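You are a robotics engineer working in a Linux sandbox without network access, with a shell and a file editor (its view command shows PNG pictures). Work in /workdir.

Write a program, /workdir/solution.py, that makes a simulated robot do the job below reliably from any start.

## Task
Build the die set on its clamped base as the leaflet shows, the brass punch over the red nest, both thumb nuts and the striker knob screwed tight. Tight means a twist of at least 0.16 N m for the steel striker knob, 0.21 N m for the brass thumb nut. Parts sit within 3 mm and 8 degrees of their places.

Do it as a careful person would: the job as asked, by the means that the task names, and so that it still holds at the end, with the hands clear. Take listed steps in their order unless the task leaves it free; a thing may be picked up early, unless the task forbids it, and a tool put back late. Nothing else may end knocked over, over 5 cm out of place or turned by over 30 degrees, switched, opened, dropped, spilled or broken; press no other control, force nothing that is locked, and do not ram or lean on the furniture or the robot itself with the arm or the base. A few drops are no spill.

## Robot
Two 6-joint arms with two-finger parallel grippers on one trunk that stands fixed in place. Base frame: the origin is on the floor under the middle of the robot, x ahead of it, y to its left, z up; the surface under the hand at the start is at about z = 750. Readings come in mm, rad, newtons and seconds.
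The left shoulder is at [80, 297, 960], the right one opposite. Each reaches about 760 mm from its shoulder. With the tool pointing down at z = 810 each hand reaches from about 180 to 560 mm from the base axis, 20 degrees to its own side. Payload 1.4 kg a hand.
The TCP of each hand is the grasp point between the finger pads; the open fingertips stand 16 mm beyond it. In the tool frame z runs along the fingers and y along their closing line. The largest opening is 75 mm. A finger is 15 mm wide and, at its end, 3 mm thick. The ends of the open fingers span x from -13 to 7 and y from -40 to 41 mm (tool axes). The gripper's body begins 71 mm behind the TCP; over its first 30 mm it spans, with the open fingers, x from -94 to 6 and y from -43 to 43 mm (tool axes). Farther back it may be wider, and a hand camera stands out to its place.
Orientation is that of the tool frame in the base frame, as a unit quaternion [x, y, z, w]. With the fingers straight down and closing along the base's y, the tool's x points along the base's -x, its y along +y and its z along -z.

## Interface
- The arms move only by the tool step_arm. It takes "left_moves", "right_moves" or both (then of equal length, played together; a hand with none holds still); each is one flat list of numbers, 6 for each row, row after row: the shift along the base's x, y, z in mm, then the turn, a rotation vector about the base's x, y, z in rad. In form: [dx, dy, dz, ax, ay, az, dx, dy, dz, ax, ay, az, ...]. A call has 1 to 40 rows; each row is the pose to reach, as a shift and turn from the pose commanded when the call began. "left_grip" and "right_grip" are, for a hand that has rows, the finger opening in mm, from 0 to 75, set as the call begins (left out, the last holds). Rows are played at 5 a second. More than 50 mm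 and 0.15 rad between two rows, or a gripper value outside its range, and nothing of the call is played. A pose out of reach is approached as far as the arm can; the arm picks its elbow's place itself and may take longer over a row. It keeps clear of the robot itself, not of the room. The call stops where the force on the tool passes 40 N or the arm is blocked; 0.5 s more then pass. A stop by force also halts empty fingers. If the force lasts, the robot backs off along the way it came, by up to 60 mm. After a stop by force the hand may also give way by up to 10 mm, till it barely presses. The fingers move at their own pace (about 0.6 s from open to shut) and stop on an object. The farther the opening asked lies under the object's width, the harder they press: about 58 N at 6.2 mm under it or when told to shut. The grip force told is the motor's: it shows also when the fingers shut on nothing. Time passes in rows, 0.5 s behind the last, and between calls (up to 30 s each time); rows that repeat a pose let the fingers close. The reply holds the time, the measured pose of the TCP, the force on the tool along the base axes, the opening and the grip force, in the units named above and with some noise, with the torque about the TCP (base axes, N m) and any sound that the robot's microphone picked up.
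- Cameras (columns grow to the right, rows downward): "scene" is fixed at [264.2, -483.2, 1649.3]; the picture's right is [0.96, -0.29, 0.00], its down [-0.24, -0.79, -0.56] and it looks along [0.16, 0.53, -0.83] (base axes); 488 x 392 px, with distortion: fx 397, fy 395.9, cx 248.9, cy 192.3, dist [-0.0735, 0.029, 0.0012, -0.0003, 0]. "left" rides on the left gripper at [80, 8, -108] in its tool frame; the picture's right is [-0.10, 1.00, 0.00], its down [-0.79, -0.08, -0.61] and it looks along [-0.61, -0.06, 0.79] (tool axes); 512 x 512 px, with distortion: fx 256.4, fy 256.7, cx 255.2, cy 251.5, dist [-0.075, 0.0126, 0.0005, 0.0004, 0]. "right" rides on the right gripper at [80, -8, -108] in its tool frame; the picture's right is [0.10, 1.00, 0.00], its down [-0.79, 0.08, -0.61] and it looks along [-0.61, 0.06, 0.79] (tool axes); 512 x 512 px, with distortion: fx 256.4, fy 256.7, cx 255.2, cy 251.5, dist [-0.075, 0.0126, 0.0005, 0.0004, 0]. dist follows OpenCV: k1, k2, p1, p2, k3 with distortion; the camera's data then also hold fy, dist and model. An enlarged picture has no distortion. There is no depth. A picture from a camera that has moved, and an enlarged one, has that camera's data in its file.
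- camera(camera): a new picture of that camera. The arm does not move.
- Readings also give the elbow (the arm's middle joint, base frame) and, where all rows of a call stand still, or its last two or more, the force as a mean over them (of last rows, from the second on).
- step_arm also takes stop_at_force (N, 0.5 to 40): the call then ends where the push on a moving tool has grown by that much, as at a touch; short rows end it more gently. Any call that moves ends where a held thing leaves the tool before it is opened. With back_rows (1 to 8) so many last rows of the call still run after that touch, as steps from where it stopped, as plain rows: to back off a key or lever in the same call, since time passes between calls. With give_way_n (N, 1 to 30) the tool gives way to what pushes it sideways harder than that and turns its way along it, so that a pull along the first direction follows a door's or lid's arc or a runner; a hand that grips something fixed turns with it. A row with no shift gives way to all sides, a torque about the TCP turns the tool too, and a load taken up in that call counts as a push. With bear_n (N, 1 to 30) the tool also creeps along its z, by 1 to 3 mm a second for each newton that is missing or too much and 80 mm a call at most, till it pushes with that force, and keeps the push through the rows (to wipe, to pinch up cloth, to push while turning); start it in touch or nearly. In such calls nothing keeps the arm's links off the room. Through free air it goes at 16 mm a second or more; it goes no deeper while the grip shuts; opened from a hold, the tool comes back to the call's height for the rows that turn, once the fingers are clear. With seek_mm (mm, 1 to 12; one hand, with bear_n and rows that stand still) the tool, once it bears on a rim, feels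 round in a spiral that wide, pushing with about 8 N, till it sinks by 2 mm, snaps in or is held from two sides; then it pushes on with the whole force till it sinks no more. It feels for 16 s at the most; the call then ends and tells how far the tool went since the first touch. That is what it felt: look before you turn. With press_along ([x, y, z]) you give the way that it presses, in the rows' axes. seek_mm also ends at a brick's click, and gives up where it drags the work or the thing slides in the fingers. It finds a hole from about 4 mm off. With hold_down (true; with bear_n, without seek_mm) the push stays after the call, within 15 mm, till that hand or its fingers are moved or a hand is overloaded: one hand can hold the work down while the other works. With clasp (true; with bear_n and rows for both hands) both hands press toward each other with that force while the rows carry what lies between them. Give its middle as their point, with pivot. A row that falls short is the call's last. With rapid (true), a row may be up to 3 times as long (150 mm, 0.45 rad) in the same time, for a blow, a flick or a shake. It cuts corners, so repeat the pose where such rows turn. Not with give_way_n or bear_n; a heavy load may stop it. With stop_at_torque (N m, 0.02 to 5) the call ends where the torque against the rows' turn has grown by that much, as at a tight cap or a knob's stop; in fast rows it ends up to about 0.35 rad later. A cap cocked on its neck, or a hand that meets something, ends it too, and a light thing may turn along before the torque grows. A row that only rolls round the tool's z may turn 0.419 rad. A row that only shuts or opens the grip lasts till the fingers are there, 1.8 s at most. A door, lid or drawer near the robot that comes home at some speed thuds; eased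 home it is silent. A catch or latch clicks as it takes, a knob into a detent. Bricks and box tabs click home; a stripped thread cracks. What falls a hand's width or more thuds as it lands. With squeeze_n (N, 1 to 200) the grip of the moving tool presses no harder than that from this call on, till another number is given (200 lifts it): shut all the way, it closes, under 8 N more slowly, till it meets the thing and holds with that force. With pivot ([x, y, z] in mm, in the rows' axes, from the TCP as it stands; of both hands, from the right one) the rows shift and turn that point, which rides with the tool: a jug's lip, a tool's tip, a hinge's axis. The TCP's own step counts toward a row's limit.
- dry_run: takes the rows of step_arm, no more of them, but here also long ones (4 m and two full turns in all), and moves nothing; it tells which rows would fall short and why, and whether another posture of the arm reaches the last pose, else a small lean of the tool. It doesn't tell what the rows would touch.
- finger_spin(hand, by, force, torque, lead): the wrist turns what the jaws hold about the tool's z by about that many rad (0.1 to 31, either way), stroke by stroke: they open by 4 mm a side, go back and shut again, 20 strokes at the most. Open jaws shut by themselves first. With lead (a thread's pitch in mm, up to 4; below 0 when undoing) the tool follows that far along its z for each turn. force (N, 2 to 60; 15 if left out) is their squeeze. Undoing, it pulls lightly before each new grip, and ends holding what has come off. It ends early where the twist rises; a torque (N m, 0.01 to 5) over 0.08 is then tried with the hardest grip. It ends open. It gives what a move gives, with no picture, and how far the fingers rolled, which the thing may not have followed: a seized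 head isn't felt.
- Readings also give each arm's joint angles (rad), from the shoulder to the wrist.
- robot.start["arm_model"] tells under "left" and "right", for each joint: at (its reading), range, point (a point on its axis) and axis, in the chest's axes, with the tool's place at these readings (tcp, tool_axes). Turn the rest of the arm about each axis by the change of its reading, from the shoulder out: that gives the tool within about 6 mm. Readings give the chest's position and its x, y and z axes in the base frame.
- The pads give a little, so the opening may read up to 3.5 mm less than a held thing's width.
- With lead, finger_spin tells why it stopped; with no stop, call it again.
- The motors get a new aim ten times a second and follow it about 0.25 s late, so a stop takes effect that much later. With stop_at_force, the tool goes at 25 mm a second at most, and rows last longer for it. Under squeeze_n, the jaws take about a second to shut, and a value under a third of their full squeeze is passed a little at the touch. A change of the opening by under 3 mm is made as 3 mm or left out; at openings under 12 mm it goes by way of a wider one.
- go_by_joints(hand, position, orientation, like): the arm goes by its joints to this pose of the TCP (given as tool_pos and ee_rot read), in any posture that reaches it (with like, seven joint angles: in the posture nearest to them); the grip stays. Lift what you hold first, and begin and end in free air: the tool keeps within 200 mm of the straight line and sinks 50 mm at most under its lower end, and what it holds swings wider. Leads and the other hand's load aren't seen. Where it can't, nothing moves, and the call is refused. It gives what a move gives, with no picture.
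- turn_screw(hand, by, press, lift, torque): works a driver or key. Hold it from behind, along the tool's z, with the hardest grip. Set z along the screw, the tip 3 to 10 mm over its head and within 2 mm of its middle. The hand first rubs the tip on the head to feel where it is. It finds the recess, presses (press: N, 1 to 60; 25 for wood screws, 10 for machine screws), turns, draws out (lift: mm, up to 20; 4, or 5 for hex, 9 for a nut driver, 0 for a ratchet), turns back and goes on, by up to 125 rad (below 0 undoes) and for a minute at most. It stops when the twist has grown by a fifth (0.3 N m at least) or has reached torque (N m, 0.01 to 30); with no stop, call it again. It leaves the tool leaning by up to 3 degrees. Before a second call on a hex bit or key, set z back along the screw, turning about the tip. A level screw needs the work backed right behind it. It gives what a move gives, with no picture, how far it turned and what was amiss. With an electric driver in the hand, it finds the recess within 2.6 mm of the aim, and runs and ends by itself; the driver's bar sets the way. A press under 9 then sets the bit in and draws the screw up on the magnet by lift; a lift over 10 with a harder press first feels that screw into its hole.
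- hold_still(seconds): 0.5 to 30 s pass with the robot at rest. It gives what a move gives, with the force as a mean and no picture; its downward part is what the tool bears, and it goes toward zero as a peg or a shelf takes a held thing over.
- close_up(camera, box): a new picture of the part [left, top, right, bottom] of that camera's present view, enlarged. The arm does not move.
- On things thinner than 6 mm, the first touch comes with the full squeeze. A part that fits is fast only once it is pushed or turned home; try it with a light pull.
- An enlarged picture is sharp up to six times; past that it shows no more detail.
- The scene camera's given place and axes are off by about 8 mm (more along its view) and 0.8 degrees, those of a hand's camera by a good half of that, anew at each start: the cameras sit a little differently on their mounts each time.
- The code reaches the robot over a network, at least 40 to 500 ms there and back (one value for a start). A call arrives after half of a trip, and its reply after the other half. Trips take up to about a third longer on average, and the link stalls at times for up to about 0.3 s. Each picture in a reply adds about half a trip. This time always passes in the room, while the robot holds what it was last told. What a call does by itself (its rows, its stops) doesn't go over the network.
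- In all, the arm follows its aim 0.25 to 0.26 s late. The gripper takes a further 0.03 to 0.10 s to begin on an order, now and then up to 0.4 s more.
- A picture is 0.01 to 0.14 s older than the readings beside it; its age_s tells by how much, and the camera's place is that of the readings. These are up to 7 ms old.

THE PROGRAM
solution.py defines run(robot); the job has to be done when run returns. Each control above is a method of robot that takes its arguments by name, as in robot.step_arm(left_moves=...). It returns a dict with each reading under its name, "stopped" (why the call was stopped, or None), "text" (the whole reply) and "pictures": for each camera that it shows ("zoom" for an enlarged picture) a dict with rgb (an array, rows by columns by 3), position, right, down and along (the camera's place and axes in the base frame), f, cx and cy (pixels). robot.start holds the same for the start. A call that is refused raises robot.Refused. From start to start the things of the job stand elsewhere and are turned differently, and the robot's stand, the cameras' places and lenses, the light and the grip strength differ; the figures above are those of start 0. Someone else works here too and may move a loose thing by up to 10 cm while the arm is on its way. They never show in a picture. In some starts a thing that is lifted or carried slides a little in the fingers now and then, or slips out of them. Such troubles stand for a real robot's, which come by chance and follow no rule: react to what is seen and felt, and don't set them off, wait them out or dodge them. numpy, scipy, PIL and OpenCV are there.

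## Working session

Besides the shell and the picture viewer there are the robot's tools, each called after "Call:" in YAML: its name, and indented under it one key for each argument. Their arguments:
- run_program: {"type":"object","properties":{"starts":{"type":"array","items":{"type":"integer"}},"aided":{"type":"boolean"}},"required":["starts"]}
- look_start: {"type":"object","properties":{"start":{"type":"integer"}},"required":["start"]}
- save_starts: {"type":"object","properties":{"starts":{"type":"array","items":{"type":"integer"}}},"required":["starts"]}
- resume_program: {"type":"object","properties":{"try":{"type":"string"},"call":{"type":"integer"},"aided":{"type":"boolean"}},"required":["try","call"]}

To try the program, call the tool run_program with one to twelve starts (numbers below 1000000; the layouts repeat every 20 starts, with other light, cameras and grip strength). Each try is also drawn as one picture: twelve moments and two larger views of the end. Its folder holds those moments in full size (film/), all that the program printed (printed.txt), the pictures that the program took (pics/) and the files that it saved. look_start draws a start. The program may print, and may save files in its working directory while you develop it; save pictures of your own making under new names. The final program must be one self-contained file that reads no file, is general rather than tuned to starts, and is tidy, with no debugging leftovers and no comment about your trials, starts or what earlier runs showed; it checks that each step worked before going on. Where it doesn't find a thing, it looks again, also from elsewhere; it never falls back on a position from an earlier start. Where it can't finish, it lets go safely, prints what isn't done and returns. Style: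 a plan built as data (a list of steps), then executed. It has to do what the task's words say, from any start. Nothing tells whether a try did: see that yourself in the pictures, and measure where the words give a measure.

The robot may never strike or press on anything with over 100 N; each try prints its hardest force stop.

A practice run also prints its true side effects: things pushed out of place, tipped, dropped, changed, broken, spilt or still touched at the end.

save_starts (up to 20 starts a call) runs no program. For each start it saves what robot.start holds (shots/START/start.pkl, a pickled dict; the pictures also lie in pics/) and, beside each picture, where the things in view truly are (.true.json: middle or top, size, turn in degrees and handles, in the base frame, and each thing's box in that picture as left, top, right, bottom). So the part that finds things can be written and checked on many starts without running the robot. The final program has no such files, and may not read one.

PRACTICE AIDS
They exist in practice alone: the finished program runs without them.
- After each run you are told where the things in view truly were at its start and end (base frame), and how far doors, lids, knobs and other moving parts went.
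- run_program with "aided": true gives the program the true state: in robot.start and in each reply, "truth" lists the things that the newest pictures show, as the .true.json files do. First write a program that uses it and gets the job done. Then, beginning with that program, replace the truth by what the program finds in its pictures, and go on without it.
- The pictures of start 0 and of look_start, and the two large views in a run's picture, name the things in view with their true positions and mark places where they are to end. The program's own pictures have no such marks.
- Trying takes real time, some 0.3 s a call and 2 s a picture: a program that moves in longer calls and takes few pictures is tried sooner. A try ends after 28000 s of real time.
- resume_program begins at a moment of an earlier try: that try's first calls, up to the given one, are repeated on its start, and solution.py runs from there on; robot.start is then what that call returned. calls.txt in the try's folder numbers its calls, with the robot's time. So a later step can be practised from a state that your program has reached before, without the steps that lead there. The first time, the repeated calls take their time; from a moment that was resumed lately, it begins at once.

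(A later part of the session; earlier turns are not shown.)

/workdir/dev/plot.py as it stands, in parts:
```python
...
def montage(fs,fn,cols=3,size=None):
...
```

```bash
cd /workdir && ls && ls src dev runs && cat src/a_geometry.py
```

```text
dev
pics
runs
shots
solution.py
src
start0
tmp
dev:
__pycache__
bundle.py
core.py
ex.py
kin.py
plot.py
t1.py
t10.py
t11.py
t12.py
t2.py
t3.py
t4.py
t5.py
t6.py
t7.py
t8.py
t9.py

runs:
002_start2
003_start0
004_start0
005_start0
005_start13
005_start5
005_start8

src:
a_geometry.py
b_vision.py
c_things.py
import itertools
from collections import namedtuple

import cv2
import numpy as np
from scipy.spatial import ConvexHull
from scipy.spatial.transform import Rotation

# ---------------------------------------------------------------- frames

UP = np.array([0.0, 0.0, 1.0])
norm = np.linalg.norm


def unit(v):
    return np.asarray(v, float) / max(norm(v), 1e-9)


def turn(vector):
    return Rotation.from_rotvec(np.asarray(vector, float)).as_matrix()


def turn_of(R):
    return Rotation.from_matrix(R).as_rotvec()


def frame(p=(0, 0, 0), R=None):
    T = np.eye(4)
    T[:3, 3] = p
    if R is not None:
        T[:3, :3] = R
    return T


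def flat(x, y, z, yaw=0.0):
    """An upright frame; yaw in degrees."""
    return frame((x, y, z), turn(UP * np.radians(yaw)))


def inv(T):
    return frame(-T[:3, :3].T @ T[:3, 3], T[:3, :3].T)


def apply(T, P):
    return np.asarray(P, float) @ T[:3, :3].T + T[:3, 3]


def about(point, vector):
    """The motion that turns by a rotation vector about a point."""
    R = turn(vector)
    return frame(point - R @ point, R)


def shifted(T, d):
    return frame(T[:3, 3] + d, T[:3, :3])


def between(A, B, s):
    w = turn_of(B[:3, :3] @ A[:3, :3].T)
    return frame(A[:3, 3] + s * (B[:3, 3] - A[:3, 3]), turn(s * w) @ A[:3, :3])


def gap(A, B):
    """Distance in mm and angle in degrees between two frames."""
    return norm(A[:3, 3] - B[:3, 3]), np.degrees(norm(turn_of(A[:3, :3] @ B[:3, :3].T)))


def yaw_of(T):
    return np.degrees(np.arctan2(T[1, 0], T[0, 0]))


def lean_of(T):
    return np.degrees(np.arccos(np.clip(T[2, 2], -1, 1)))


def wrap(degrees, period=360.0):
    return (degrees + period / 2) % period - period / 2


def swing(a, b):
    """The least rotation vector that takes direction a to direction b."""
    c = np.cross(a, b)
    return unit(c) * np.arctan2(norm(c), np.dot(a, b))


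def tool_axes(heading, tilt, bank=0.0):
    """Tool pointing down, its camera looking toward `heading`, the fingers tilted that way."""
    return Rotation.from_euler("ZXY", [heading, bank, -tilt], degrees=True).as_matrix() @ np.diag([-1.0, 1, -1])


def modes(T, shift, angle):
    """Doubt about a frame: twists (columns) for shifts in mm and turns in degrees along its axes."""
    R, p = T[:3, :3], T[:3, 3]
    shift, angle = np.broadcast_to(shift, 3), np.radians(np.broadcast_to(angle, 3))
    twists = [np.r_[R[:, i] * shift[i], 0, 0, 0] for i in range(3)]
    twists += [np.r_[np.cross(p, R[:, i]), R[:, i]] * angle[i] for i in range(3)]
    return np.array(twists).T


# ---------------------------------------------------------------- shapes


class Solid:
    """A convex body given by its corners."""

    def __init__(self, corners):
        self.corners = np.asarray(corners, float)
        planes = ConvexHull(self.corners).equations
        self.planes = planes[np.unique(planes.round(4), axis=0, return_index=True)[1]]
        self.middle = (self.corners.min(0) + self.corners.max(0)) / 2
        self.radius = norm(self.corners - self.middle, axis=1).max()

    def distance(self, P):
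        return (P @ self.planes[:, :3].T + self.planes[:, 3]).max(1)

    def hides(self, eye, P, margin):
        """Which points lie behind the body, grown by `margin`, as seen from `eye`."""
        start = self.planes[:, :3] @ eye + self.planes[:, 3] - margin
        rate = (P - eye) @ self.planes[:, :3].T
        t = -start / np.where(np.abs(rate) < 1e-9, 1e-9, rate)
        enter = np.where(rate < 0, t, 0).max(1)
        leave = np.where(rate < 0, 1, t).min(1)
        return np.maximum(enter, 0) < np.minimum(leave, 1)


def box_corners(xs, ys, zs):
    return list(itertools.product(xs, ys, zs))


def circle(n):
    a = (np.arange(n) + 0.5) * 2 * np.pi / n
    return np.c_[np.cos(a), np.sin(a), np.zeros(n)]


class Shape:
    """Something with edges to find in a picture, and solids that hide others or stand in the way."""
    solids = ()

    def edges(self, eye):
        """Points on the edges, the edges' directions there, and which of them show from `eye`."""
        return np.zeros((0, 3)), np.zeros((0, 3)), np.zeros(0, bool)


class Obstacle(Shape):
    def __init__(self, corners):
        self.solids = [Solid(corners)]


class Ring(Shape):
    """A level circle: the rim of a hole or of a painted dot."""

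    def __init__(self, x, y, z, r):
        out = circle(int(np.clip(2.5 * r, 16, 32)))
        self.points, self.along, self.z = out * r + (x, y, z), np.cross(UP, out), z

    def edges(self, eye):
        return self.points, self.along, np.full(len(self.points), eye[2] > self.z)


class Block(Shape):
    """A box; its lowest edges, which lie in shadow when it stands on something, count only if `foot`."""

    def __init__(self, xs, ys, zs, step=5.0, foot=True):
        self.solids = [Solid(box_corners(xs, ys, zs))]
        span, eye3, rows = np.array([xs, ys, zs], float), np.eye(3), []
        for a, i, j in itertools.product(range(3), (0, 1), (0, 1)):
            b, c = (a + 1) % 3, (a + 2) % 3
            if not foot and ((b == 2 and i == 0) or (c == 2 and j == 0)):
                continue
            n = max(2, round((span[a, 1] - span[a, 0]) / step))
            for s in (np.arange(n) + 1) / (n + 1):
                p = eye3[a] * (span[a, 0] + s * np.ptp(span[a])) + eye3[b] * span[b, i] + eye3[c] * span[c, j]
                rows.append([p, eye3[a], eye3[b] * (2 * i - 1), eye3[c] * (2 * j - 1)])
        self.points, self.along, self.face_a, self.face_b = np.array(rows).transpose(1, 0, 2)

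    def edges(self, eye):
        view = eye - self.points
        view /= norm(view, axis=1)[:, None]
        a, b = (view * self.face_a).sum(1), (view * self.face_b).sum(1)
        grazing = (np.minimum(a, b) > 0) & (np.minimum(a, b) < 0.12)
        return self.points, self.along, (np.maximum(a, b) > 0.05) & ~grazing


class Lathe(Shape):
    """An upright turned part. `profile` is (radius, z) from the bottom up; its outline counts as
    edges, and so do the circles at the profile points listed in `creases`."""

    def __init__(self, profile, creases=(), x=0.0, y=0.0, step=2.0):
        self.profile, self.creases, self.step = np.array(profile, float), creases, step
        self.origin = np.array([x, y, 0.0])
        d = np.diff(self.profile, axis=0)
        self.normals = np.vstack([(0, -1), np.c_[d[:, 1], -d[:, 0]] / norm(d, axis=1)[:, None], (0, 1)])
        runs = np.split(self.profile, 1 + np.flatnonzero(np.abs(d[:, 1]) < 1e-6))
        self.solids = [Solid(np.vstack([circle(16) * r + UP * z for r, z in run]) + self.origin) for run in runs]

    def edges(self, eye):
        eye = eye - self.origin
        points, along, shows = [], [], []
        for i, (r, z) in enumerate(self.profile):
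            out = circle(int(np.clip(2 * np.pi * r / self.step, 16, 40)))
            P = out * r + UP * z
            below, above = (((eye - P) * (out * n[0] + UP * n[1])).sum(1) > 0 for n in self.normals[i:i + 2])
            points.append(P)
            along.append(np.cross(UP, out))
            shows.append((below != above) | (below & above & (i in self.creases)))
        for (r0, z0), (r1, z1), (nr, nz) in zip(self.profile, self.profile[1:], self.normals[1:]):
            n = int((z1 - z0) / self.step + 0.25)
            if n == 0:
                continue
            cosine = (r0 - nz * (eye[2] - z0) / nr) / max(np.hypot(*eye[:2]), 1e-6)
            for side in (-1, 1):
                a = np.arctan2(eye[1], eye[0]) + side * np.arccos(np.clip(cosine, -1, 1))
                out = np.array([np.cos(a), np.sin(a), 0])
                A, B = out * r0 + UP * z0, out * r1 + UP * z1
                points.append(A + np.outer((np.arange(n) + 0.5) / n, B - A))
                along.append(np.tile(unit(B - A), (n, 1)))
                shows.append(np.full(n, abs(cosine) < 1))
        return np.vstack(points) + self.origin, np.vstack(along), np.concatenate(shows)


class Lines(Shape):
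    """Straight edges that always show."""

    def __init__(self, segments, step=2.0):
        points, along = [], []
        for A, B in np.array(segments, float):
            n = max(2, round(norm(B - A) / step))
            points.append(A + np.outer((np.arange(n) + 0.5) / n, B - A))
            along.append(np.tile(unit(B - A), (n, 1)))
        self.points, self.along = np.vstack(points), np.vstack(along)

    def edges(self, eye):
        return self.points, self.along, np.ones(len(self.points), bool)


def edges_of(shapes, eye):
    return [np.concatenate(x) for x in zip(*(s.edges(eye) for s in shapes))]


def hidden(P, screens):
    """Which points (camera frame) lie behind screens, each a (pose, shapes, margin)."""
    out = np.zeros(len(P), bool)
    for X, shapes, margin in screens:
        back = inv(X)
        eye, Q = back[:3, 3], apply(back, P)
        rays = (Q - eye) / norm(Q - eye, axis=1)[:, None]
        for solid in (s for shape in shapes for s in shape.solids):
            near = ~out & (norm(np.cross(rays, solid.middle - eye), axis=1) < solid.radius + 3)
            if near.any():
                out[near] = solid.hides(eye, Q[near], margin)
    return out
```

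```bash
cd /workdir && cat src/b_vision.py src/c_things.py dev/core.py dev/kin.py dev/ex.py
```

```text
# ---------------------------------------------------------------- fitting shapes to pictures


class Picture:
    """An enlarged picture: a pinhole camera without distortion."""

    def __init__(self, data):
        self.rgb, self.f = data["rgb"], float(data["f"])
        self.centre = np.array([data["cx"], data["cy"]], float)
        self.size = np.array(self.rgb.shape[1::-1])
        self.smooth = cv2.GaussianBlur(np.sqrt(self.rgb.astype(np.float32) + 4) * 22, (0, 0), 0.8)

    def project(self, P):
        return P[..., :2] / np.maximum(P[..., 2:], 1) * self.f + self.centre

    def shows(self, P, border=4):
        uv = self.project(P)
        return (P[..., 2] > 20) & (uv > border).all(-1) & (uv < self.size - 1 - border).all(-1)

    def sample(self, uv, image=None):
        uv = np.asarray(uv, np.float32)
        grid = uv.reshape(len(uv), -1, 2)
        image = self.smooth if image is None else image
        out = cv2.remap(image, grid, None, cv2.INTER_LINEAR, borderMode=cv2.BORDER_REPLICATE)
        return out.reshape(uv.shape[:-1] + image.shape[2:])

    def edge_profiles(self, uv, normal, reach):
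        """How clearly an edge runs across each normal, pixel by pixel, from 0 to 1."""
        steps = np.arange(-reach - 1, reach + 2)[None, None, :, None]
        sides = np.array([-2.0, 0.0, 2.0])[None, :, None, None]
        tangent = normal[:, ::-1] * (1, -1)
        colour = self.sample(uv[:, None, None] + steps * normal[:, None, None] + sides * tangent[:, None, None])
        across = norm((colour[:, :, 2:] - colour[:, :, :-2]).mean(1), axis=-1) / 2
        lengthwise = norm(colour[:, 2, 1:-1] - colour[:, 0, 1:-1], axis=-1) / 4
        clear = np.maximum(across - 0.7 * lengthwise, 0)
        return across, clear ** 2 / (clear ** 2 + 3.0 ** 2)


Fit = namedtuple("Fit", "pose doubt share count")


def moved(X, twist):
    return frame(twist[:3], turn(twist[3:])) @ X


class Traces:
    """The edges that a picture shows near those of a body at pose X (camera frame)."""

    def __init__(self, picture, X, P, along, doubt, most):
        self.picture, self.P = picture, P
        Q = apply(X, P)
        self.uv = picture.project(Q)
        tangent = picture.project(Q + 0.1 * along @ X[:3, :3].T) - self.uv
        self.normal = tangent[:, ::-1] * (1, -1) / np.maximum(norm(tangent, axis=1), 1e-9)[:, None]
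        self.scale = picture.f / Q[:, 2]
        spread = norm(self.rates(X) @ doubt, axis=1)
        self.reach = int(np.clip(np.ceil(3 * np.percentile(spread, 90)), 4, most))
        strength, clear = picture.edge_profiles(self.uv, self.normal, self.reach)
        a, b, c = strength[:, :-2], strength[:, 1:-1], strength[:, 2:]
        self.peaks = np.where((b >= a) & (b > c), clear[:, 1:-1], 0)
        self.peaks *= np.sqrt(b / np.maximum(cv2.dilate(b, np.ones((1, 9), np.uint8)), 1e-6))
        self.offsets = np.arange(1 - self.reach, self.reach) + 0.5 * (c - a) / np.maximum(2 * b - a - c, 1e-6)
        self.noise = np.hypot(0.5, 0.12 * self.scale)

    def rates(self, X):
        """Pixels along each normal for a twist of the body."""
        Q = apply(X, self.P)
        pull = np.c_[self.normal, -(self.normal * Q[:, :2]).sum(1) / Q[:, 2]] * (self.picture.f / Q[:, 2:])
        return np.c_[pull, np.cross(Q, pull)]

    def misses(self, X):
        now = ((self.picture.project(apply(X, self.P)) - self.uv) * self.normal).sum(1)
        return self.offsets - now[:, None]

    def nearest(self, X, slack):
        """For each point the miss to the likeliest edge, and how likely that is."""
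        miss = self.misses(X)
        likely = self.peaks * np.exp(-0.5 * np.minimum((miss / (slack * self.noise[:, None])) ** 2, 50))
        best = likely.argmax(1)[:, None]
        return np.take_along_axis(miss, best, 1)[:, 0], np.take_along_axis(likely, best, 1)[:, 0]

    def votes(self, shifts, width):
        """Summed edge evidence for trial shifts (trials by points, pixels)."""
        k = np.exp(-0.5 * (np.arange(-int(2.5 * width), int(2.5 * width) + 1) / width) ** 2)
        n, pad = self.peaks.shape[1], len(k) // 2
        wide = np.pad(self.peaks, ((0, 0), (pad, pad)))
        table = np.max([wide[:, i:i + n] * w for i, w in enumerate(k)], axis=0)
        table = np.pad(table, ((0, 0), (1, 1)))
        column = np.clip(np.rint(shifts).astype(np.int32) + self.reach, 0, n + 1)
        return table[np.arange(len(table)), column].sum(1)


def trace(pictures, X, shapes, screens, doubt, most=70):
    eye = inv(X)[:3, 3]
    P, along, shows = edges_of(shapes, eye)
    P, along = P[shows], along[shows]
    Q = apply(X, P)
    endwise = np.abs((along * (P - eye)).sum(1)) > 0.97 * norm(P - eye, axis=1)
    free = ~hidden(Q, [(X, shapes, -0.25)] + screens) & ~endwise
    out = []
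    for picture in sorted(pictures, key=lambda p: -p.f):
        use = free & picture.shows(Q)
        if use.sum() >= 4:
            out.append(Traces(picture, X, P[use], along[use], doubt, most))
            free &= ~use
    return out


def polish(traces, X0, doubt, u, slacks):
    """Robust least squares for the pose moved(X0, doubt @ u), with u held near 0."""
    for slack in slacks:
        X = moved(X0, doubt @ u)
        H, g, score = np.eye(len(u)), -u, -0.5 * u @ u
        for t in traces:
            miss, likely = t.nearest(X, slack)
            J = t.rates(X) @ doubt
            w = likely / (2 * t.noise) ** 2
            H, g, score = H + J.T @ (J * w[:, None]), g + J.T @ (w * miss), score + likely.sum()
        u = u + np.linalg.solve(H, g)
    return score, u, H


def search(traces, X, doubt, rng):
    """Likely poses within the doubt: random trials that gather round the best ones."""
    rates = [(t.rates(X) @ doubt).astype(np.float32) for t in traces]
    extent = max(np.percentile(norm(r, axis=1), 80) for r in rates)
    trials, radius = np.vstack([np.zeros(6), 1.2 * rng.standard_normal((2500, 6))]), 1.0
    while True:
        width = max(1.5, 0.3 * extent * radius)
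        score = sum(t.votes(trials.astype(np.float32) @ r.T, width) for t, r in zip(traces, rates))
        best = trials[np.argsort(0.5 * (trials ** 2).sum(1) - score)]
        if width <= 1.5:
            return best[[0, 1, 3, 7, 15]]
        radius *= 0.55
        trials = np.vstack([best[:30], np.repeat(best[:30], 40, 0) + 0.6 * radius * rng.standard_normal((1200, 6))])


def fit(pictures, X, shapes, doubt, screens=()):
    """The pose in the camera's frame, near X, at which the shapes' edges lie on the pictures' edges.
    Also the doubt left, and the share and number of the edge points that were found."""
    values, vectors = np.linalg.eigh(doubt @ doubt.T)
    doubt = vectors * np.sqrt(np.maximum(values, 0))
    traces = trace(pictures, X, shapes, list(screens), doubt)
    if not traces:
        return Fit(X, doubt, 0.0, 0)
    starts = [np.zeros(6), *search(traces, X, doubt, np.random.default_rng(0))]
    _, u, H = max((polish(traces, X, doubt, s, (4, 3, 2, 2, 1.5, 1.5)) for s in starts), key=lambda r: r[0])
    traces = trace(pictures, moved(X, doubt @ u), shapes, list(screens), doubt * 0)
    _, u, H = polish(traces, X, doubt, u, (3, 2, 2, 1.5, 1.5, 1.5))
    X = moved(X, doubt @ u)
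    found = np.concatenate([t.nearest(X, 1.5)[1] for t in traces] + [[0]])
    return Fit(X, doubt @ np.linalg.cholesky(np.linalg.inv(H)), found.mean(), found.sum())
# ---------------------------------------------------------------- the things of the job (mm)

TABLE = 750.0
BASE_TOP = 18.0
POST_X, POCKET_X = 64.0, 23.0
SHOULDER, STUD_TIP = BASE_TOP + 98.0, BASE_TOP + 116.0


def post(x):
    return [Lathe([(5, BASE_TOP), (5, SHOULDER - 0.8), (4.2, SHOULDER)], x=x, step=3.0),
            Lathe([(4, SHOULDER), (4, STUD_TIP - 1), (3, STUD_TIP)], creases=(2,), x=x, step=1.2)]


def base_shapes():
    shapes = [Block((-87.8, 87.8), (-45.8, 37.7), (0, BASE_TOP), foot=False)]
    for s in (-1, 1):
        shapes += post(s * POST_X)
        shapes += [Ring(s * POCKET_X, -32, BASE_TOP, 7), Ring(s * POCKET_X, 0, BASE_TOP, 17.3),
                   Block(sorted((s * 81.4, s * 111.7)), (-15.6, 7.6), (BASE_TOP, BASE_TOP + 4.8), foot=False),
                   Obstacle(box_corners(sorted((s * 88, s * 111.5)), (-15.5, 7.5), (0, BASE_TOP)))]
    return shapes
import glob as _g
for _f in sorted(_g.glob('/workdir/src/*.py')):
    exec(compile(open(_f).read(),_f,'exec'))
import pickle,sys,time,json
from plot import *
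np.set_printoptions(suppress=True,linewidth=200,precision=2)
def cam_pose(p):
    R=np.c_[p['right'],p['down'],p['along']]
    return frame(p['position'],Rotation.from_matrix(R).as_matrix())
def draw(pic,items,screens=(),scale=1):
    im=cv2.resize(pic.rgb[:,:,::-1].copy(),None,fx=scale,fy=scale,interpolation=cv2.INTER_CUBIC)
    for X,shapes in items:
        for t in trace([pic],X,shapes,list(screens),np.zeros((6,6))):
            m,l=t.nearest(X,1.5)
            for uv,a in zip(t.uv,l):
                cv2.circle(im,tuple(int(x) for x in np.rint(((uv+.5)*scale-.5)*16)),int(14*max(1,scale*.7)),(255,255,0) if a>0.4 else (255,0,255),-1,cv2.LINE_AA,4)
    return im
def ray_plane(pic,C,uv,z):
    d=C[:3,:3]@np.r_[(np.array(uv)-pic.centre)/pic.f,1]
    return C[:3,3]+d*(z-C[2,3])/d[2]
import numpy as np, pickle
from scipy.spatial.transform import Rotation as Rot
class Kin:
    def __init__(s, m, chest):
        s.at=np.array(m['at']); s.rng=np.array(m['range']); s.pt=np.array(m['point'])+chest; s.ax=np.array(m['axis'])
        s.T0=np.eye(4); s.T0[:3,3]=np.array(m['tcp'])+chest; s.T0[:3,:3]=Rot.from_matrix(np.array(m['tool_axes']).T).as_matrix()
        s.idx=[i for i in range(7) if np.linalg.norm(s.ax[i])>0.5]
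    def fk(s,q,jac=False):
        T=np.eye(4); ps=[];axs=[]
        for i in s.idx:
            a=s.ax[i]/np.linalg.norm(s.ax[i])
            ps.append(T[:3,:3]@s.pt[i]+T[:3,3]); axs.append(T[:3,:3]@a)
            R=Rot.from_rotvec(a*(q[i]-s.at[i])).as_matrix()
            E=np.eye(4);E[:3,:3]=R;E[:3,3]=s.pt[i]-R@s.pt[i]
            T=T@E
        T=T@s.T0
        if jac:
            J=np.array([np.r_[np.cross(a,T[:3,3]-p),a] for p,a in zip(ps,axs)]).T
            return T,J
        return T
    def ik(s,T,q0):
        q=np.array(q0,float)
        for it in range(60):
            F,J=s.fk(q,True)
            e=np.r_[T[:3,3]-F[:3,3],200*Rot.from_matrix(T[:3,:3]@F[:3,:3].T).as_rotvec()]
            if np.linalg.norm(e)<0.05: break
            J=J.copy();J[3:]*=200
            dq=np.linalg.solve(J.T@J+30*np.eye(6),J.T@e)
            dq*=min(1,0.3/np.abs(dq).max())
            q[s.idx]+=dq
            q=np.clip(q,s.rng[:,0],s.rng[:,1]); q[3]=max(q[3],0.26)
        return q,np.linalg.norm(e)
def toolR(az,tilt=0):
    # az: direction (deg) the camera looks toward; tilt: fingers lean toward it
    return (Rot.from_euler('z',az,degrees=True)*Rot.from_euler('y',-tilt,degrees=True)).as_matrix()@np.diag([-1.,1,-1])
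def pose(p,R):
    T=np.eye(4);T[:3,:3]=R;T[:3,3]=p;return T
"""exploration helpers"""
import numpy as np, pickle, os, time, sys
from scipy.spatial.transform import Rotation as Rot
from kin import *
LOG=[]
def strip(r): return {k:v for k,v in r.items() if k!='pictures'}
class Hand:
    def __init__(s,robot,name):
        s.r=robot;s.n=name; st=robot.start
        s.p=np.array(st[name+'_tool_pos']); s.R=Rot.from_quat(st[name+'_ee_rot']).as_matrix(); s.last=st
    def go(s,p,R,step=40,hold=0,**kw):
        d=np.array(p)-s.p; w=Rot.from_matrix(R@s.R.T).as_rotvec()
        n=int(max(1,np.ceil(np.linalg.norm(d)/step),np.ceil(np.linalg.norm(w)/0.13)))
        rows=[np.r_[d,w]*min(k,n)/n for k in range(1,n+1+hold)]
        if 'grip' in kw: kw[s.n+'_grip']=kw.pop('grip')
        r=s.r.step_arm(**{s.n+'_moves':[float(x) for x in np.concatenate(rows)]},**kw)
        s.p=np.array(p,float);s.R=R; s.last=r
        m=np.array(r[s.n+'_tool_pos']); Rm=Rot.from_quat(r[s.n+'_ee_rot']).as_matrix()
        print(s.n,'t',r['t'],'cmd',s.p.round(1),'err',(m-s.p).round(1),np.degrees(Rot.from_matrix(Rm@R.T).as_rotvec()).round(2),'F',r[s.n+'_ft_force'],'w',r[s.n+'_width'],r['stopped'])
        LOG.append((s.n,s.p.copy(),R.copy(),strip(r)))
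        return r
    def shot(s,tag,P=None,rad=None,box=None):
        if box is None:
            m=np.array(s.last[s.n+'_tool_pos']); Rm=Rot.from_quat(s.last[s.n+'_ee_rot']).as_matrix()
            g=1 if s.n=='left' else -1
            C=np.array([[-.1*g,1,0],[-.79,-.08*g,-.61],[-.61,-.06*g,.79]])
            c=C@(Rm.T@(np.array(P)-m)-[80,8*g,-108]); uv=256+256*c[:2]/c[2]; h=min(255,256*rad/c[2])
            uv=np.clip(uv,h,511-h); box=[int(uv[0]-h),int(uv[1]-h),int(uv[0]+h),int(uv[1]+h)]
        r=s.r.close_up(camera=s.n,box=box)
        SH.append(dict(tag=tag,hand=s.n,box=box,pic=r['pictures']['zoom'],state=strip(s.last),truth=r.get('truth')))
SH=[]
def save():
    pickle.dump(LOG,open('log.pkl','wb')); pickle.dump(SH,open('shots.pkl','wb'))
```

```bash
cd /workdir && cat dev/bundle.py dev/t11.py dev/plot.py | head -250; python3 -c "
import pickle
s=pickle.load(open('shots/0/start.pkl','rb'))
print(s.keys()); print(s['arm_model']); print(s['text'][:1500])
"; cat shots/0/pics/000_left.true.json | head -c 1500
```

```text
from core import *
def all_traces(pics,X,shapes,screens,reach):
    eye=inv(X)[:3,3]; P,al,sh=edges_of(shapes,eye); Q=apply(X,P)
    endwise=np.abs((al*(P-eye)).sum(1))>0.97*norm(P-eye,axis=1)
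    free=sh&~hidden(Q,[(X,shapes,-0.25)]+screens)&~endwise
    out=[]
    for p in sorted(pics,key=lambda p:-p.f):
        use=free&p.shows(Q)
        if use.sum()>3:
            out.append((Traces(p,X,P[use],al[use],np.eye(6)*np.r_[99,99,99,0,0,0],reach),use)); free=free&~use
    return out
def bundle(make,par,free,views,slacks=(10,8,6,4,3,3,2,2,1.5,1.5,1.5),verbose=True):
    """views: list of dict(pics,X,screens)"""
    for slack in slacks:
        shapes=make(par); n=len(free); N=n+6*len(views); H=np.eye(N)*1e-3; g=np.zeros(N); tot=0;cnt=0
        H[:n,:n]+=np.eye(n)*0.3
        alt=[make({**par,k:par[k]+0.01}) for k in free]
        for vi,v in enumerate(views):
            X=v['X']; eye=inv(X)[:3,3]; P0=edges_of(shapes,eye)[0]
            dP=[]
            for a in alt:
                P1=edges_of(a,eye)[0]; dP.append((P1-P0)/0.01 if len(P1)==len(P0) else 0*P0)
            for t,use in all_traces(v['pics'],X,shapes,v.get('screens',[]),int(3*slack+3)):
                miss,l=t.nearest(X,slack); Jp=t.rates(X)
                J=np.zeros((len(miss),N)); J[:,n+6*vi:n+6*vi+6]=Jp
                for k in range(n): J[:,k]=((dP[k][use]@X[:3,:3].T)*Jp[:,:3]).sum(1)
                w=l/t.noise**2; H+=J.T@(J*w[:,None]); g+=J.T@(w*miss); tot+=l.sum();cnt+=len(l)
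        d=np.linalg.solve(H,g)
        for k,name in enumerate(free): par[name]+=d[k]
        for vi,v in enumerate(views): v['X']=moved(v['X'],d[n+6*vi:n+6*vi+6])
    sd=np.sqrt(np.diag(np.linalg.inv(H)))
    if verbose: print('share %.2f'%(tot/cnt),', '.join('%s %.2f(%.2f)'%(k,par[k],s) for k,s in zip(free,sd)))
    return par
def tool_pose(state,h):
    return frame(state[h+'_tool_pos'],Rotation.from_quat(state[h+'_ee_rot']).as_matrix())
def grip_screen(w):
    out=[]
    for s in (1,-1):
        y=lambda d:s*(w/2+d)
        out.append(Obstacle([(-2,y(0),16),(5,y(0),16),(-2,y(2.5),16),(5,y(2.5),16),(7,y(6),-2),(-15,y(6),-2),(13,y(0),-55),(-58,y(0),-55),(13,y(33),-55),(-58,y(33),-55)]))
    out.append(Obstacle(box_corners((-94,12),(-75,75),(-200,-55))))
    return out
def groups(S,tags):
    G={}
    for i,s in enumerate(S):
        if s['tag'] in tags: G.setdefault((s['hand'],s['state']['t']),[]).append(s)
    V=[]
    for (h,t),ss in G.items():
        C=cam_pose(ss[0]['pic']); T=tool_pose(ss[0]['state'],h)
        V.append(dict(pics=[Picture(s['pic']) for s in ss],C=C,T=T,hand=h,q=np.array(ss[0]['state'][h+'_joint angles']),state=ss[0]['state'],
                      screens=[(inv(C)@T,grip_screen(ss[0]['state'][h+'_width']),5)]))
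    return V
from bundle import *
def mount(h):
    s=1 if h=='left' else -1
    R=np.array([[-0.0979*s, -0.7869, -0.6093], [0.9952, -0.0774*s, -0.06*s], [0.0, -0.6123, 0.7907]])
    return frame((80,7.85*s,-107.8),Rotation.from_matrix(R).as_matrix())
def fingers(p,w):
    g=type('P',(),p); seg=[]
    for s in (1,-1):
        y=lambda d:s*(w/2+d)
        seg+=[((g.xa,y(g.da),12),(g.xb,y(g.db),-9)),((g.xb2,y(g.db2),-16),(g.xc,y(g.dc),-38))]
        if w>=40:
            seg+=[((g.xd,y(g.d0),12),(g.xe,y(g.d1),-30)),((g.xt0,y(g.d0),g.zt),(g.xt1,y(g.d0),g.zt))]
        seg+=[((g.xn,y(0.7),g.zn),(g.xn,y(2.0),g.zn))]
    return [Lines(seg,step=1.63)]
par={'xa': 5., 'da': 3., 'xb': 6.3, 'db': 6.04, 'xb2': 6.61, 'db2': 7.6, 'xc': 8., 'dc': 16, 'xd': -10, 'xe': -39, 'xt0': -4.0, 'xt1': 3.0, 'zt': 16.0, 'xn': 4.3, 'zn': 16,'d0':0.,'d1':0.}
V=[]
for st in (0,5,8,13):
    S=pickle.load(open(f'../runs/005_start{st}/shots.pkl','rb'))
    for h in ('left','right'):
        ss=[s for s in S if s['tag']=='finger' and s['hand']==h]
        v=dict(h=h,st=st,pics=[Picture(s['pic']) for s in ss],w=[s['state'][h+'_width'] for s in ss])
        v['X']=fit(v['pics'][:1],inv(mount(h)),fingers(par,v['w'][0]),modes(np.eye(4),4,.4)).pose; V.append(v)
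print([v['w'] for v in V])
free=['da','db','db2','dc','xa','xb','xb2','xc','xd','xe','zt','d0','d1']
for slack in (12,10,8,6,4,3,3,2,2,1.5,1.5,1.5):
    n=len(free);N=n+6*len(V);H=np.eye(N)*.5;g=np.zeros(N);sh_=[]
    for vi,v in enumerate(V):
        X=v['X']; o=n+6*vi
        E=turn_of((X@mount(v['h']))[:3,:3]); wr=1/np.radians(.05)**2
        H[o+3:o+6,o+3:o+6]+=np.eye(3)*wr; g[o+3:o+6]-=wr*E
        row=[]
        for pic,w in zip(v['pics'],v['w']):
            sh=fingers(par,w); eye=inv(X)[:3,3]; P0=edges_of(sh,eye)[0]; dP=[]
            for k in free:
                P1=edges_of(fingers({**par,k:par[k]+.001},w),eye)[0]; dP.append((P1-P0)/.001 if len(P1)==len(P0) else 0*P0)
            for t,use in all_traces([pic],X,sh,[],int(3*slack+3)):
                miss,l=t.nearest(X,slack);Jp=t.rates(X); J=np.zeros((len(l),N))
                J[:,:n]=np.array([((d[use]@X[:3,:3].T)*Jp[:,:3]).sum(1) for d in dP]).T; J[:,o:o+6]=Jp
                wt=l/t.noise**2;H+=J.T@(J*wt[:,None]);g+=J.T@(wt*miss);row.append(l.mean())
        sh_.append(row)
    d=np.linalg.solve(H,g)
    for k,nm in enumerate(free): par[nm]+=d[k]
    for vi,v in enumerate(V): v['X']=moved(v['X'],d[n+6*vi:n+6*vi+6])
print({k:round(float(v),2) for k,v in par.items()})
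for v,s in zip(V,sh_):
    E=mount(v['h'])@v['X']; print(v['st'],v['h'],E[:3,3],np.degrees(turn_of(E[:3,:3])),np.array(s))
pickle.dump({(v['st'],v['h']):inv(v['X']) for v in V},open('../tmp/mounts.pkl','wb'))
def undist(p,zoom=2):
    K=np.array([[p['f'],0,p['cx']],[0,p['fy'],p['cy']],[0,0,1]]);K2=np.array([[p['f']*zoom,0,255.5],[0,p['f']*zoom,255.5],[0,0,1]])
    return Picture(dict(rgb=cv2.undistort(p['rgb'],K,p['dist'],None,K2),f=p['f']*zoom,cx=255.5,cy=255.5))
for h in ('left','right'):
    R=[]
    for i in range(20):
        s=pickle.load(open(f'../shots/{i}/start.pkl','rb'))
        f=fit([undist(s['pictures'][h],1.3)],inv(mount(h)),fingers(par,75),modes(np.eye(4),4,.4))
        E=mount(h)@f.pose; R.append(np.r_[E[:3,3],np.degrees(turn_of(E[:3,:3])),f.share])
    R=np.array(R);print(R[[0,5,8,13]]);print('mean',R.mean(0),'sd',R.std(0),R[:,6].min())
import numpy as np, cv2
COL=[(200,80,0),(0,120,255),(0,160,0),(0,0,200),(160,0,160),(100,100,100)]
def plot(panels,fn,cols=1,w=600,h=140):
    """panels: list of lists of y arrays or (x,y) pairs"""
    rows=(len(panels)+cols-1)//cols
    im=np.full((rows*h,cols*w,3),255,np.uint8)
    for k,P in enumerate(panels):
        ox,oy=(k%cols)*w,(k//cols)*h
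        S=[(np.asarray(p[0],float),np.asarray(p[1],float),False) if isinstance(p,tuple) else (np.arange(len(p)),np.asarray(p,float),True) for p in P]
        x0=min(s[0].min() for s in S);x1=max(s[0].max() for s in S);y0=min(s[1].min() for s in S);y1=max(s[1].max() for s in S)
        f=lambda x,y:(int(ox+45+(x-x0)/(x1-x0+1e-9)*(w-55)),int(oy+h-14-(y-y0)/(y1-y0+1e-9)*(h-22)))
        cv2.rectangle(im,f(x0,y0),f(x1,y1),(200,200,200))
        if y0<0<y1: cv2.line(im,f(x0,0),f(x1,0),(200,200,200))
        for t,p in [('%.4g'%y1,(ox,oy+14)),('%.4g'%y0,(ox,oy+h-14)),('%.4g'%x0,(ox+45,oy+h-2)),('%.4g'%x1,(ox+w-45,oy+h-2))]: cv2.putText(im,t,p,0,0.38,(0,0,0))
        for c,(x,y,line) in zip(COL,S):
            pts=[f(a,b) for a,b in zip(x,y)]
            if line: cv2.polylines(im,[np.array(pts)],False,c,1,cv2.LINE_AA)
            for p in pts: cv2.circle(im,p,2,c,-1)
    cv2.imwrite(fn,im)
def montage(fs,fn,cols=3,size=None):
    ims=[cv2.imread(f) if isinstance(f,str) else f for f in fs]
    if size: ims=[cv2.resize(i,(size,int(size*i.shape[0]/i.shape[1])),interpolation=cv2.INTER_AREA if size<i.shape[1] else cv2.INTER_CUBIC) for i in ims]
    w=max(i.shape[1] for i in ims);h=max(i.shape[0] for i in ims)
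    cols=min(cols,len(ims)); rows=(len(ims)+cols-1)//cols
    W=np.zeros((rows*h,cols*w,3),np.uint8)
    for k,i in enumerate(ims): W[(k//cols)*h:(k//cols)*h+i.shape[0],(k%cols)*w:(k%cols)*w+i.shape[1]]=i
    cv2.imwrite(fn,W)
dict_keys(['stopped', 'text', 't', 'left_tool_pos', 'left_ee_rot', 'left_ft_force', 'left_moment', 'left_width', 'left_grasp_force', 'left_joint angles', 'left_elbow', 'right_tool_pos', 'right_ee_rot', 'right_ft_force', 'right_moment', 'right_width', 'right_grasp_force', 'right_joint angles', 'right_elbow', 'chest position', 'chest axes', 'pictures', 'arm_model'])
{'left': {'at': [0.15656, 0.07749, 0.0, 1.55736, 1.49819, 1.56137, 0.14888], 'range': [[-2.58309, 3.01942], [-1.53589, 2.05949], [0.0, 0.0], [0.03491, 3.05433], [-1.53589, 1.53589], [0.03491, 3.10669], [-2.05949, 2.05949]], 'point': [[60.0, 300.0, -40.9], [79.8, 296.9, 0.0], [79.8, 296.9, 0.0], [100.0, 293.7, 263.2], [345.3, 255.0, 307.4], [384.9, 248.7, 233.7], [346.1, 254.5, 198.1]], 'axis': [[0.0, 0.0, -1.0], [0.1559, 0.9878, 0.0], [0.0, 0.0, 0.0], [0.1559, 0.9878, 0.0], [0.1559, 0.9878, 0.0], [0.9877, -0.1559, 0.0085], [-0.0069, 0.0107, 0.9999]], 'slides': [False, False, False, False, False, False, False], 'tcp': [303.0, 253.4, 66.8], 'tool_axes': [[-0.9999, 0.0076, -0.007], [0.0077, 0.9999, -0.0106], [0.0069, -0.0107, -0.9999]]}, 'right': {'at': [-0.00017, 0.47159, 0.0, 1.62036, 1.04353, 1.5776, -0.00803], 'range': [[-2.58309, 3.01942], [-1.53589, 2.05949], [0.0, 0.0], [0.03491, 3.05433], [-1.53589, 1.53589], [0.03491, 3.10669], [-2.05949, 2.05949]], 'point': [[60.0, -300.0, -40.9], [80.0, -300.0, 0.0], [80.0, -300.0, 0.0], [199.9, -300.0, 235.2], [442.3, -300.0, 165.3], [482.2, -300.0, 91.5], [442.9, -300.3, 56.0]], 'axis': [[0.0, 0.0, 1.0], [0.0001, 1.0, 0.0], [0.0, 0.0, 0.0], [0.0001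, 1.0, 0.0], [0.0001, 1.0, 0.0], [-1.0, 0.0001, -0.0061], [0.0061, -0.0068, -1.0]], 'slides': [False, False, False, False, False, False, False], 'tcp': [399.7, -301.5, -75.3], 'tool_axes': [[-1.0, -0.008, -0.006], [-0.008, 0.9999, -0.0069], [0.0061, -0.0068, -1.0]]}}
t: 0.0
left_tool_pos: [303.1, 253.4, 1026.8]
left_ee_rot: [0.004, 1.0, -0.005, 0.003]
left_ft_force: [-0.2, 0.7, -0.6]
left_moment: [-0.06, -0.02, -0.01]
left_width: 75.0
left_grasp_force: 0.1
left_joint angles: [0.157, 0.077, 0.0, 1.557, 1.497, 1.562, 0.148]
left_elbow: [99.8, 294.0, 1223.1]
right_tool_pos: [399.6, -301.5, 884.8]
right_ee_rot: [-0.004, 1.0, -0.003, 0.003]
right_ft_force: [-0.6, -0.3, 0.6]
right_moment: [0.0, 0.01, 0.0]
right_width: 75.0
right_grasp_force: 0.0
right_joint angles: [0.0, 0.471, 0.0, 1.62, 1.044, 1.578, -0.009]
right_elbow: [200.1, -300.1, 1195.1]
chest position: [0.2, 0.1, 959.9]
chest axes: [[1.0, 0.0, 0.0], [0.0, 1.0, 0.0], [0.0, 0.0, 1.0]]
{"time_s": 0.0, "things": [{"name": "silver punch plate", "centre": [475.0, -261.0, 772.0], "size": [164.0, 40.0, 12.0], "yaw": -61.0, "tilt": 0, "foot_top_z": [766.0, 778.0], "box": [-10, 228, 45, 280]}, {"name": "green backing plate", "centre": [550.0, -220.0, 771.0], "size": [164.0, 34.0, 10.0], "yaw": -61.0, "tilt": 0, "foot_top_z": [766.0, 776.0], "box": [31, 258, 82, 300]}, {"name": "red nest", "centre": [406.0, 131.0, 771.0], "size": [32.0, 32.0, 24.0], "yaw": -64.0, "tilt": 0, "foot_top_z": [759.0, 783.0], "box": [179, 191, 201, 216]}, {"name": "yellow die spring", "centre": [469.0, 287.0, 789.0], "size": [22.0, 22.0, 60.0], "yaw": -64.0, "tilt": 0, "foot_top_z": [759.0, 819.0], "box": [283, 217, 298, 249]}, {"name": "bronze bush", "centre": [517.0, 181.0, 774.0], "size": [24.0, 24.0, 30.0], "yaw": -64.0, "tilt": 0, "foot_top_z":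 [759.0, 789.0], "box": [227, 244, 240, 263]}, {"name": "brass punch", "centre": [619.0, -8.0, 775.0], "size": [19.0, 19.0, 38.0], "yaw": -85.0, "tilt": 0, "foot_top_z": [756.0, 794.0]}, {"name": "blue nest", "centre": [358.0, 232.0, 771.0], "size": [32.0, 32.0, 24.0], "yaw": -64.0, "tilt": 0, "foot_top_z": [759.0, 783.0], "box": [237, 154, 259, 181]}, {"name": "yellow die spring", "centre": [494.0, 235.0, 789.0], "size": [22.0, 22.0, 60.0], "yaw": -64.0, "tilt": 0, "foot_top_z": [759.0, 819.0], "box": [254, 232, 267, 263]}, {"name": "bronze bush", "centre": [463.0, 156.0, 774.0], "size": [24.0, 24.0, 30.0], "yaw": -64.0, "tilt": 0, "foot_top_
```

View /workdir/start0/pics/000_scene.png

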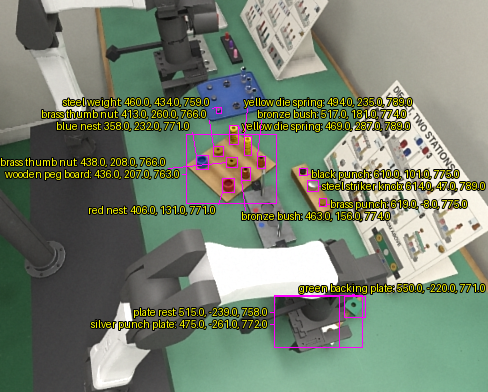

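View /workdir/start0/pics/000_left.png

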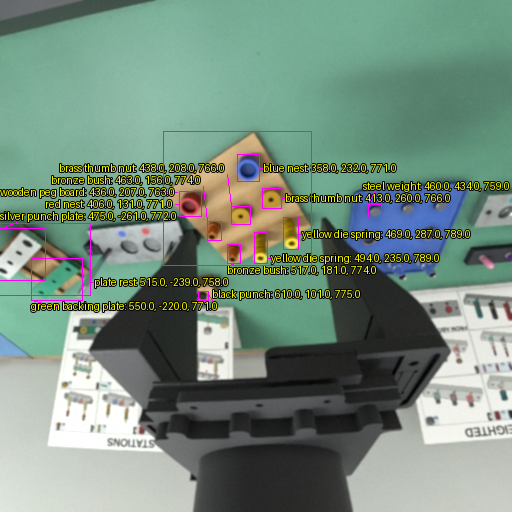

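```bash
cd /workdir/dev && cat > t13.py <<'E'
from core import *
S=pickle.load(open('../runs/004_start0/shots.pkl','rb'))
print([(i,s['tag'],s['hand'],int(s['pic']['f'])) for i,s in enumerate(S)])
E
python3 t13.py
```

```text
[(0, 'finger', 'right', 609), (1, 'finger', 'right', 228), (2, 'finger', 'right', 609), (3, 'finger', 'right', 228), (4, 'finger', 'right', 609), (5, 'finger', 'right', 228), (6, 'finger', 'right', 609), (7, 'finger', 'right', 228), (8, 'finger', 'right', 609), (9, 'finger', 'right', 228), (10, 'finger', 'right', 1450), (11, 'base', 'left', 363), (12, 'basez', 'left', 851), (13, 'post', 'left', 928), (14, 'base', 'left', 318), (15, 'basez', 'left', 700), (16, 'post', 'left', 696), (17, 'base', 'left', 288), (18, 'basez', 'left', 652), (19, 'post', 'left', 537), (20, 'base', 'left', 229), (21, 'basez', 'left', 489), (22, 'post', 'left', 562), (23, 'base', 'left', 325), (24, 'basez', 'left', 751), (25, 'post', 'left', 1100), (26, 'base', 'left', 229), (27, 'basez', 'left', 452), (28, 'post', 'left', 427), (29, 'board', 'left', 234), (30, 'boardz', 'left', 590), (31, 'boardz', 'left', 519), (32, 'board', 'left', 232), (33, 'boardz', 'left', 631), (34, 'boardz', 'left', 407), (35, 'board', 'left', 229), (36, 'boardz', 'left', 609), (37, 'boardz', 'left', 352), (38, 'board', 'left', 229), (39, 'boardz', 'left', 493), (40, 'boardz', 'left', 641), (41, 'board', 'left', 229), (42, 'boardz', 'left', 417), (43, 'boardz', 'left', 315), (44, 'block', 'left', 377), (45, 'block', 'left', 304), (46, 'block', 'left', 373), (47, 'plates', 'right', 274), (48, 'platesz', 'right', 517), (49, 'plates', 'right', 253), (50, 'platesz', 'right', 483), (51, 'plates', 'right', 229), (52, 'platesz', 'right', 383), (53, 'plates', 'right', 244), (54, 'platesz', 'right', 466), (55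, 'base', 'right', 348), (56, 'basez', 'right', 795), (57, 'post', 'right', 827), (58, 'base', 'right', 278), (59, 'basez', 'right', 633), (60, 'post', 'right', 508), (61, 'other', 'right', 425), (62, 'other', 'right', 1308), (63, 'other', 'right', 425), (64, 'other', 'right', 1308)]
```

```bash
cd /workdir/dev && cat > t13.py <<'E'
from core import *
S=pickle.load(open('../runs/004_start0/shots.pkl','rb'))
montage([S[i]['pic']['rgb'][:,:,::-1].copy() for i in (11,14,20,29,32,33,44,47,49)],'../tmp/m.png',3,400)
E
python3 t13.py
```

```text
(no output)
```

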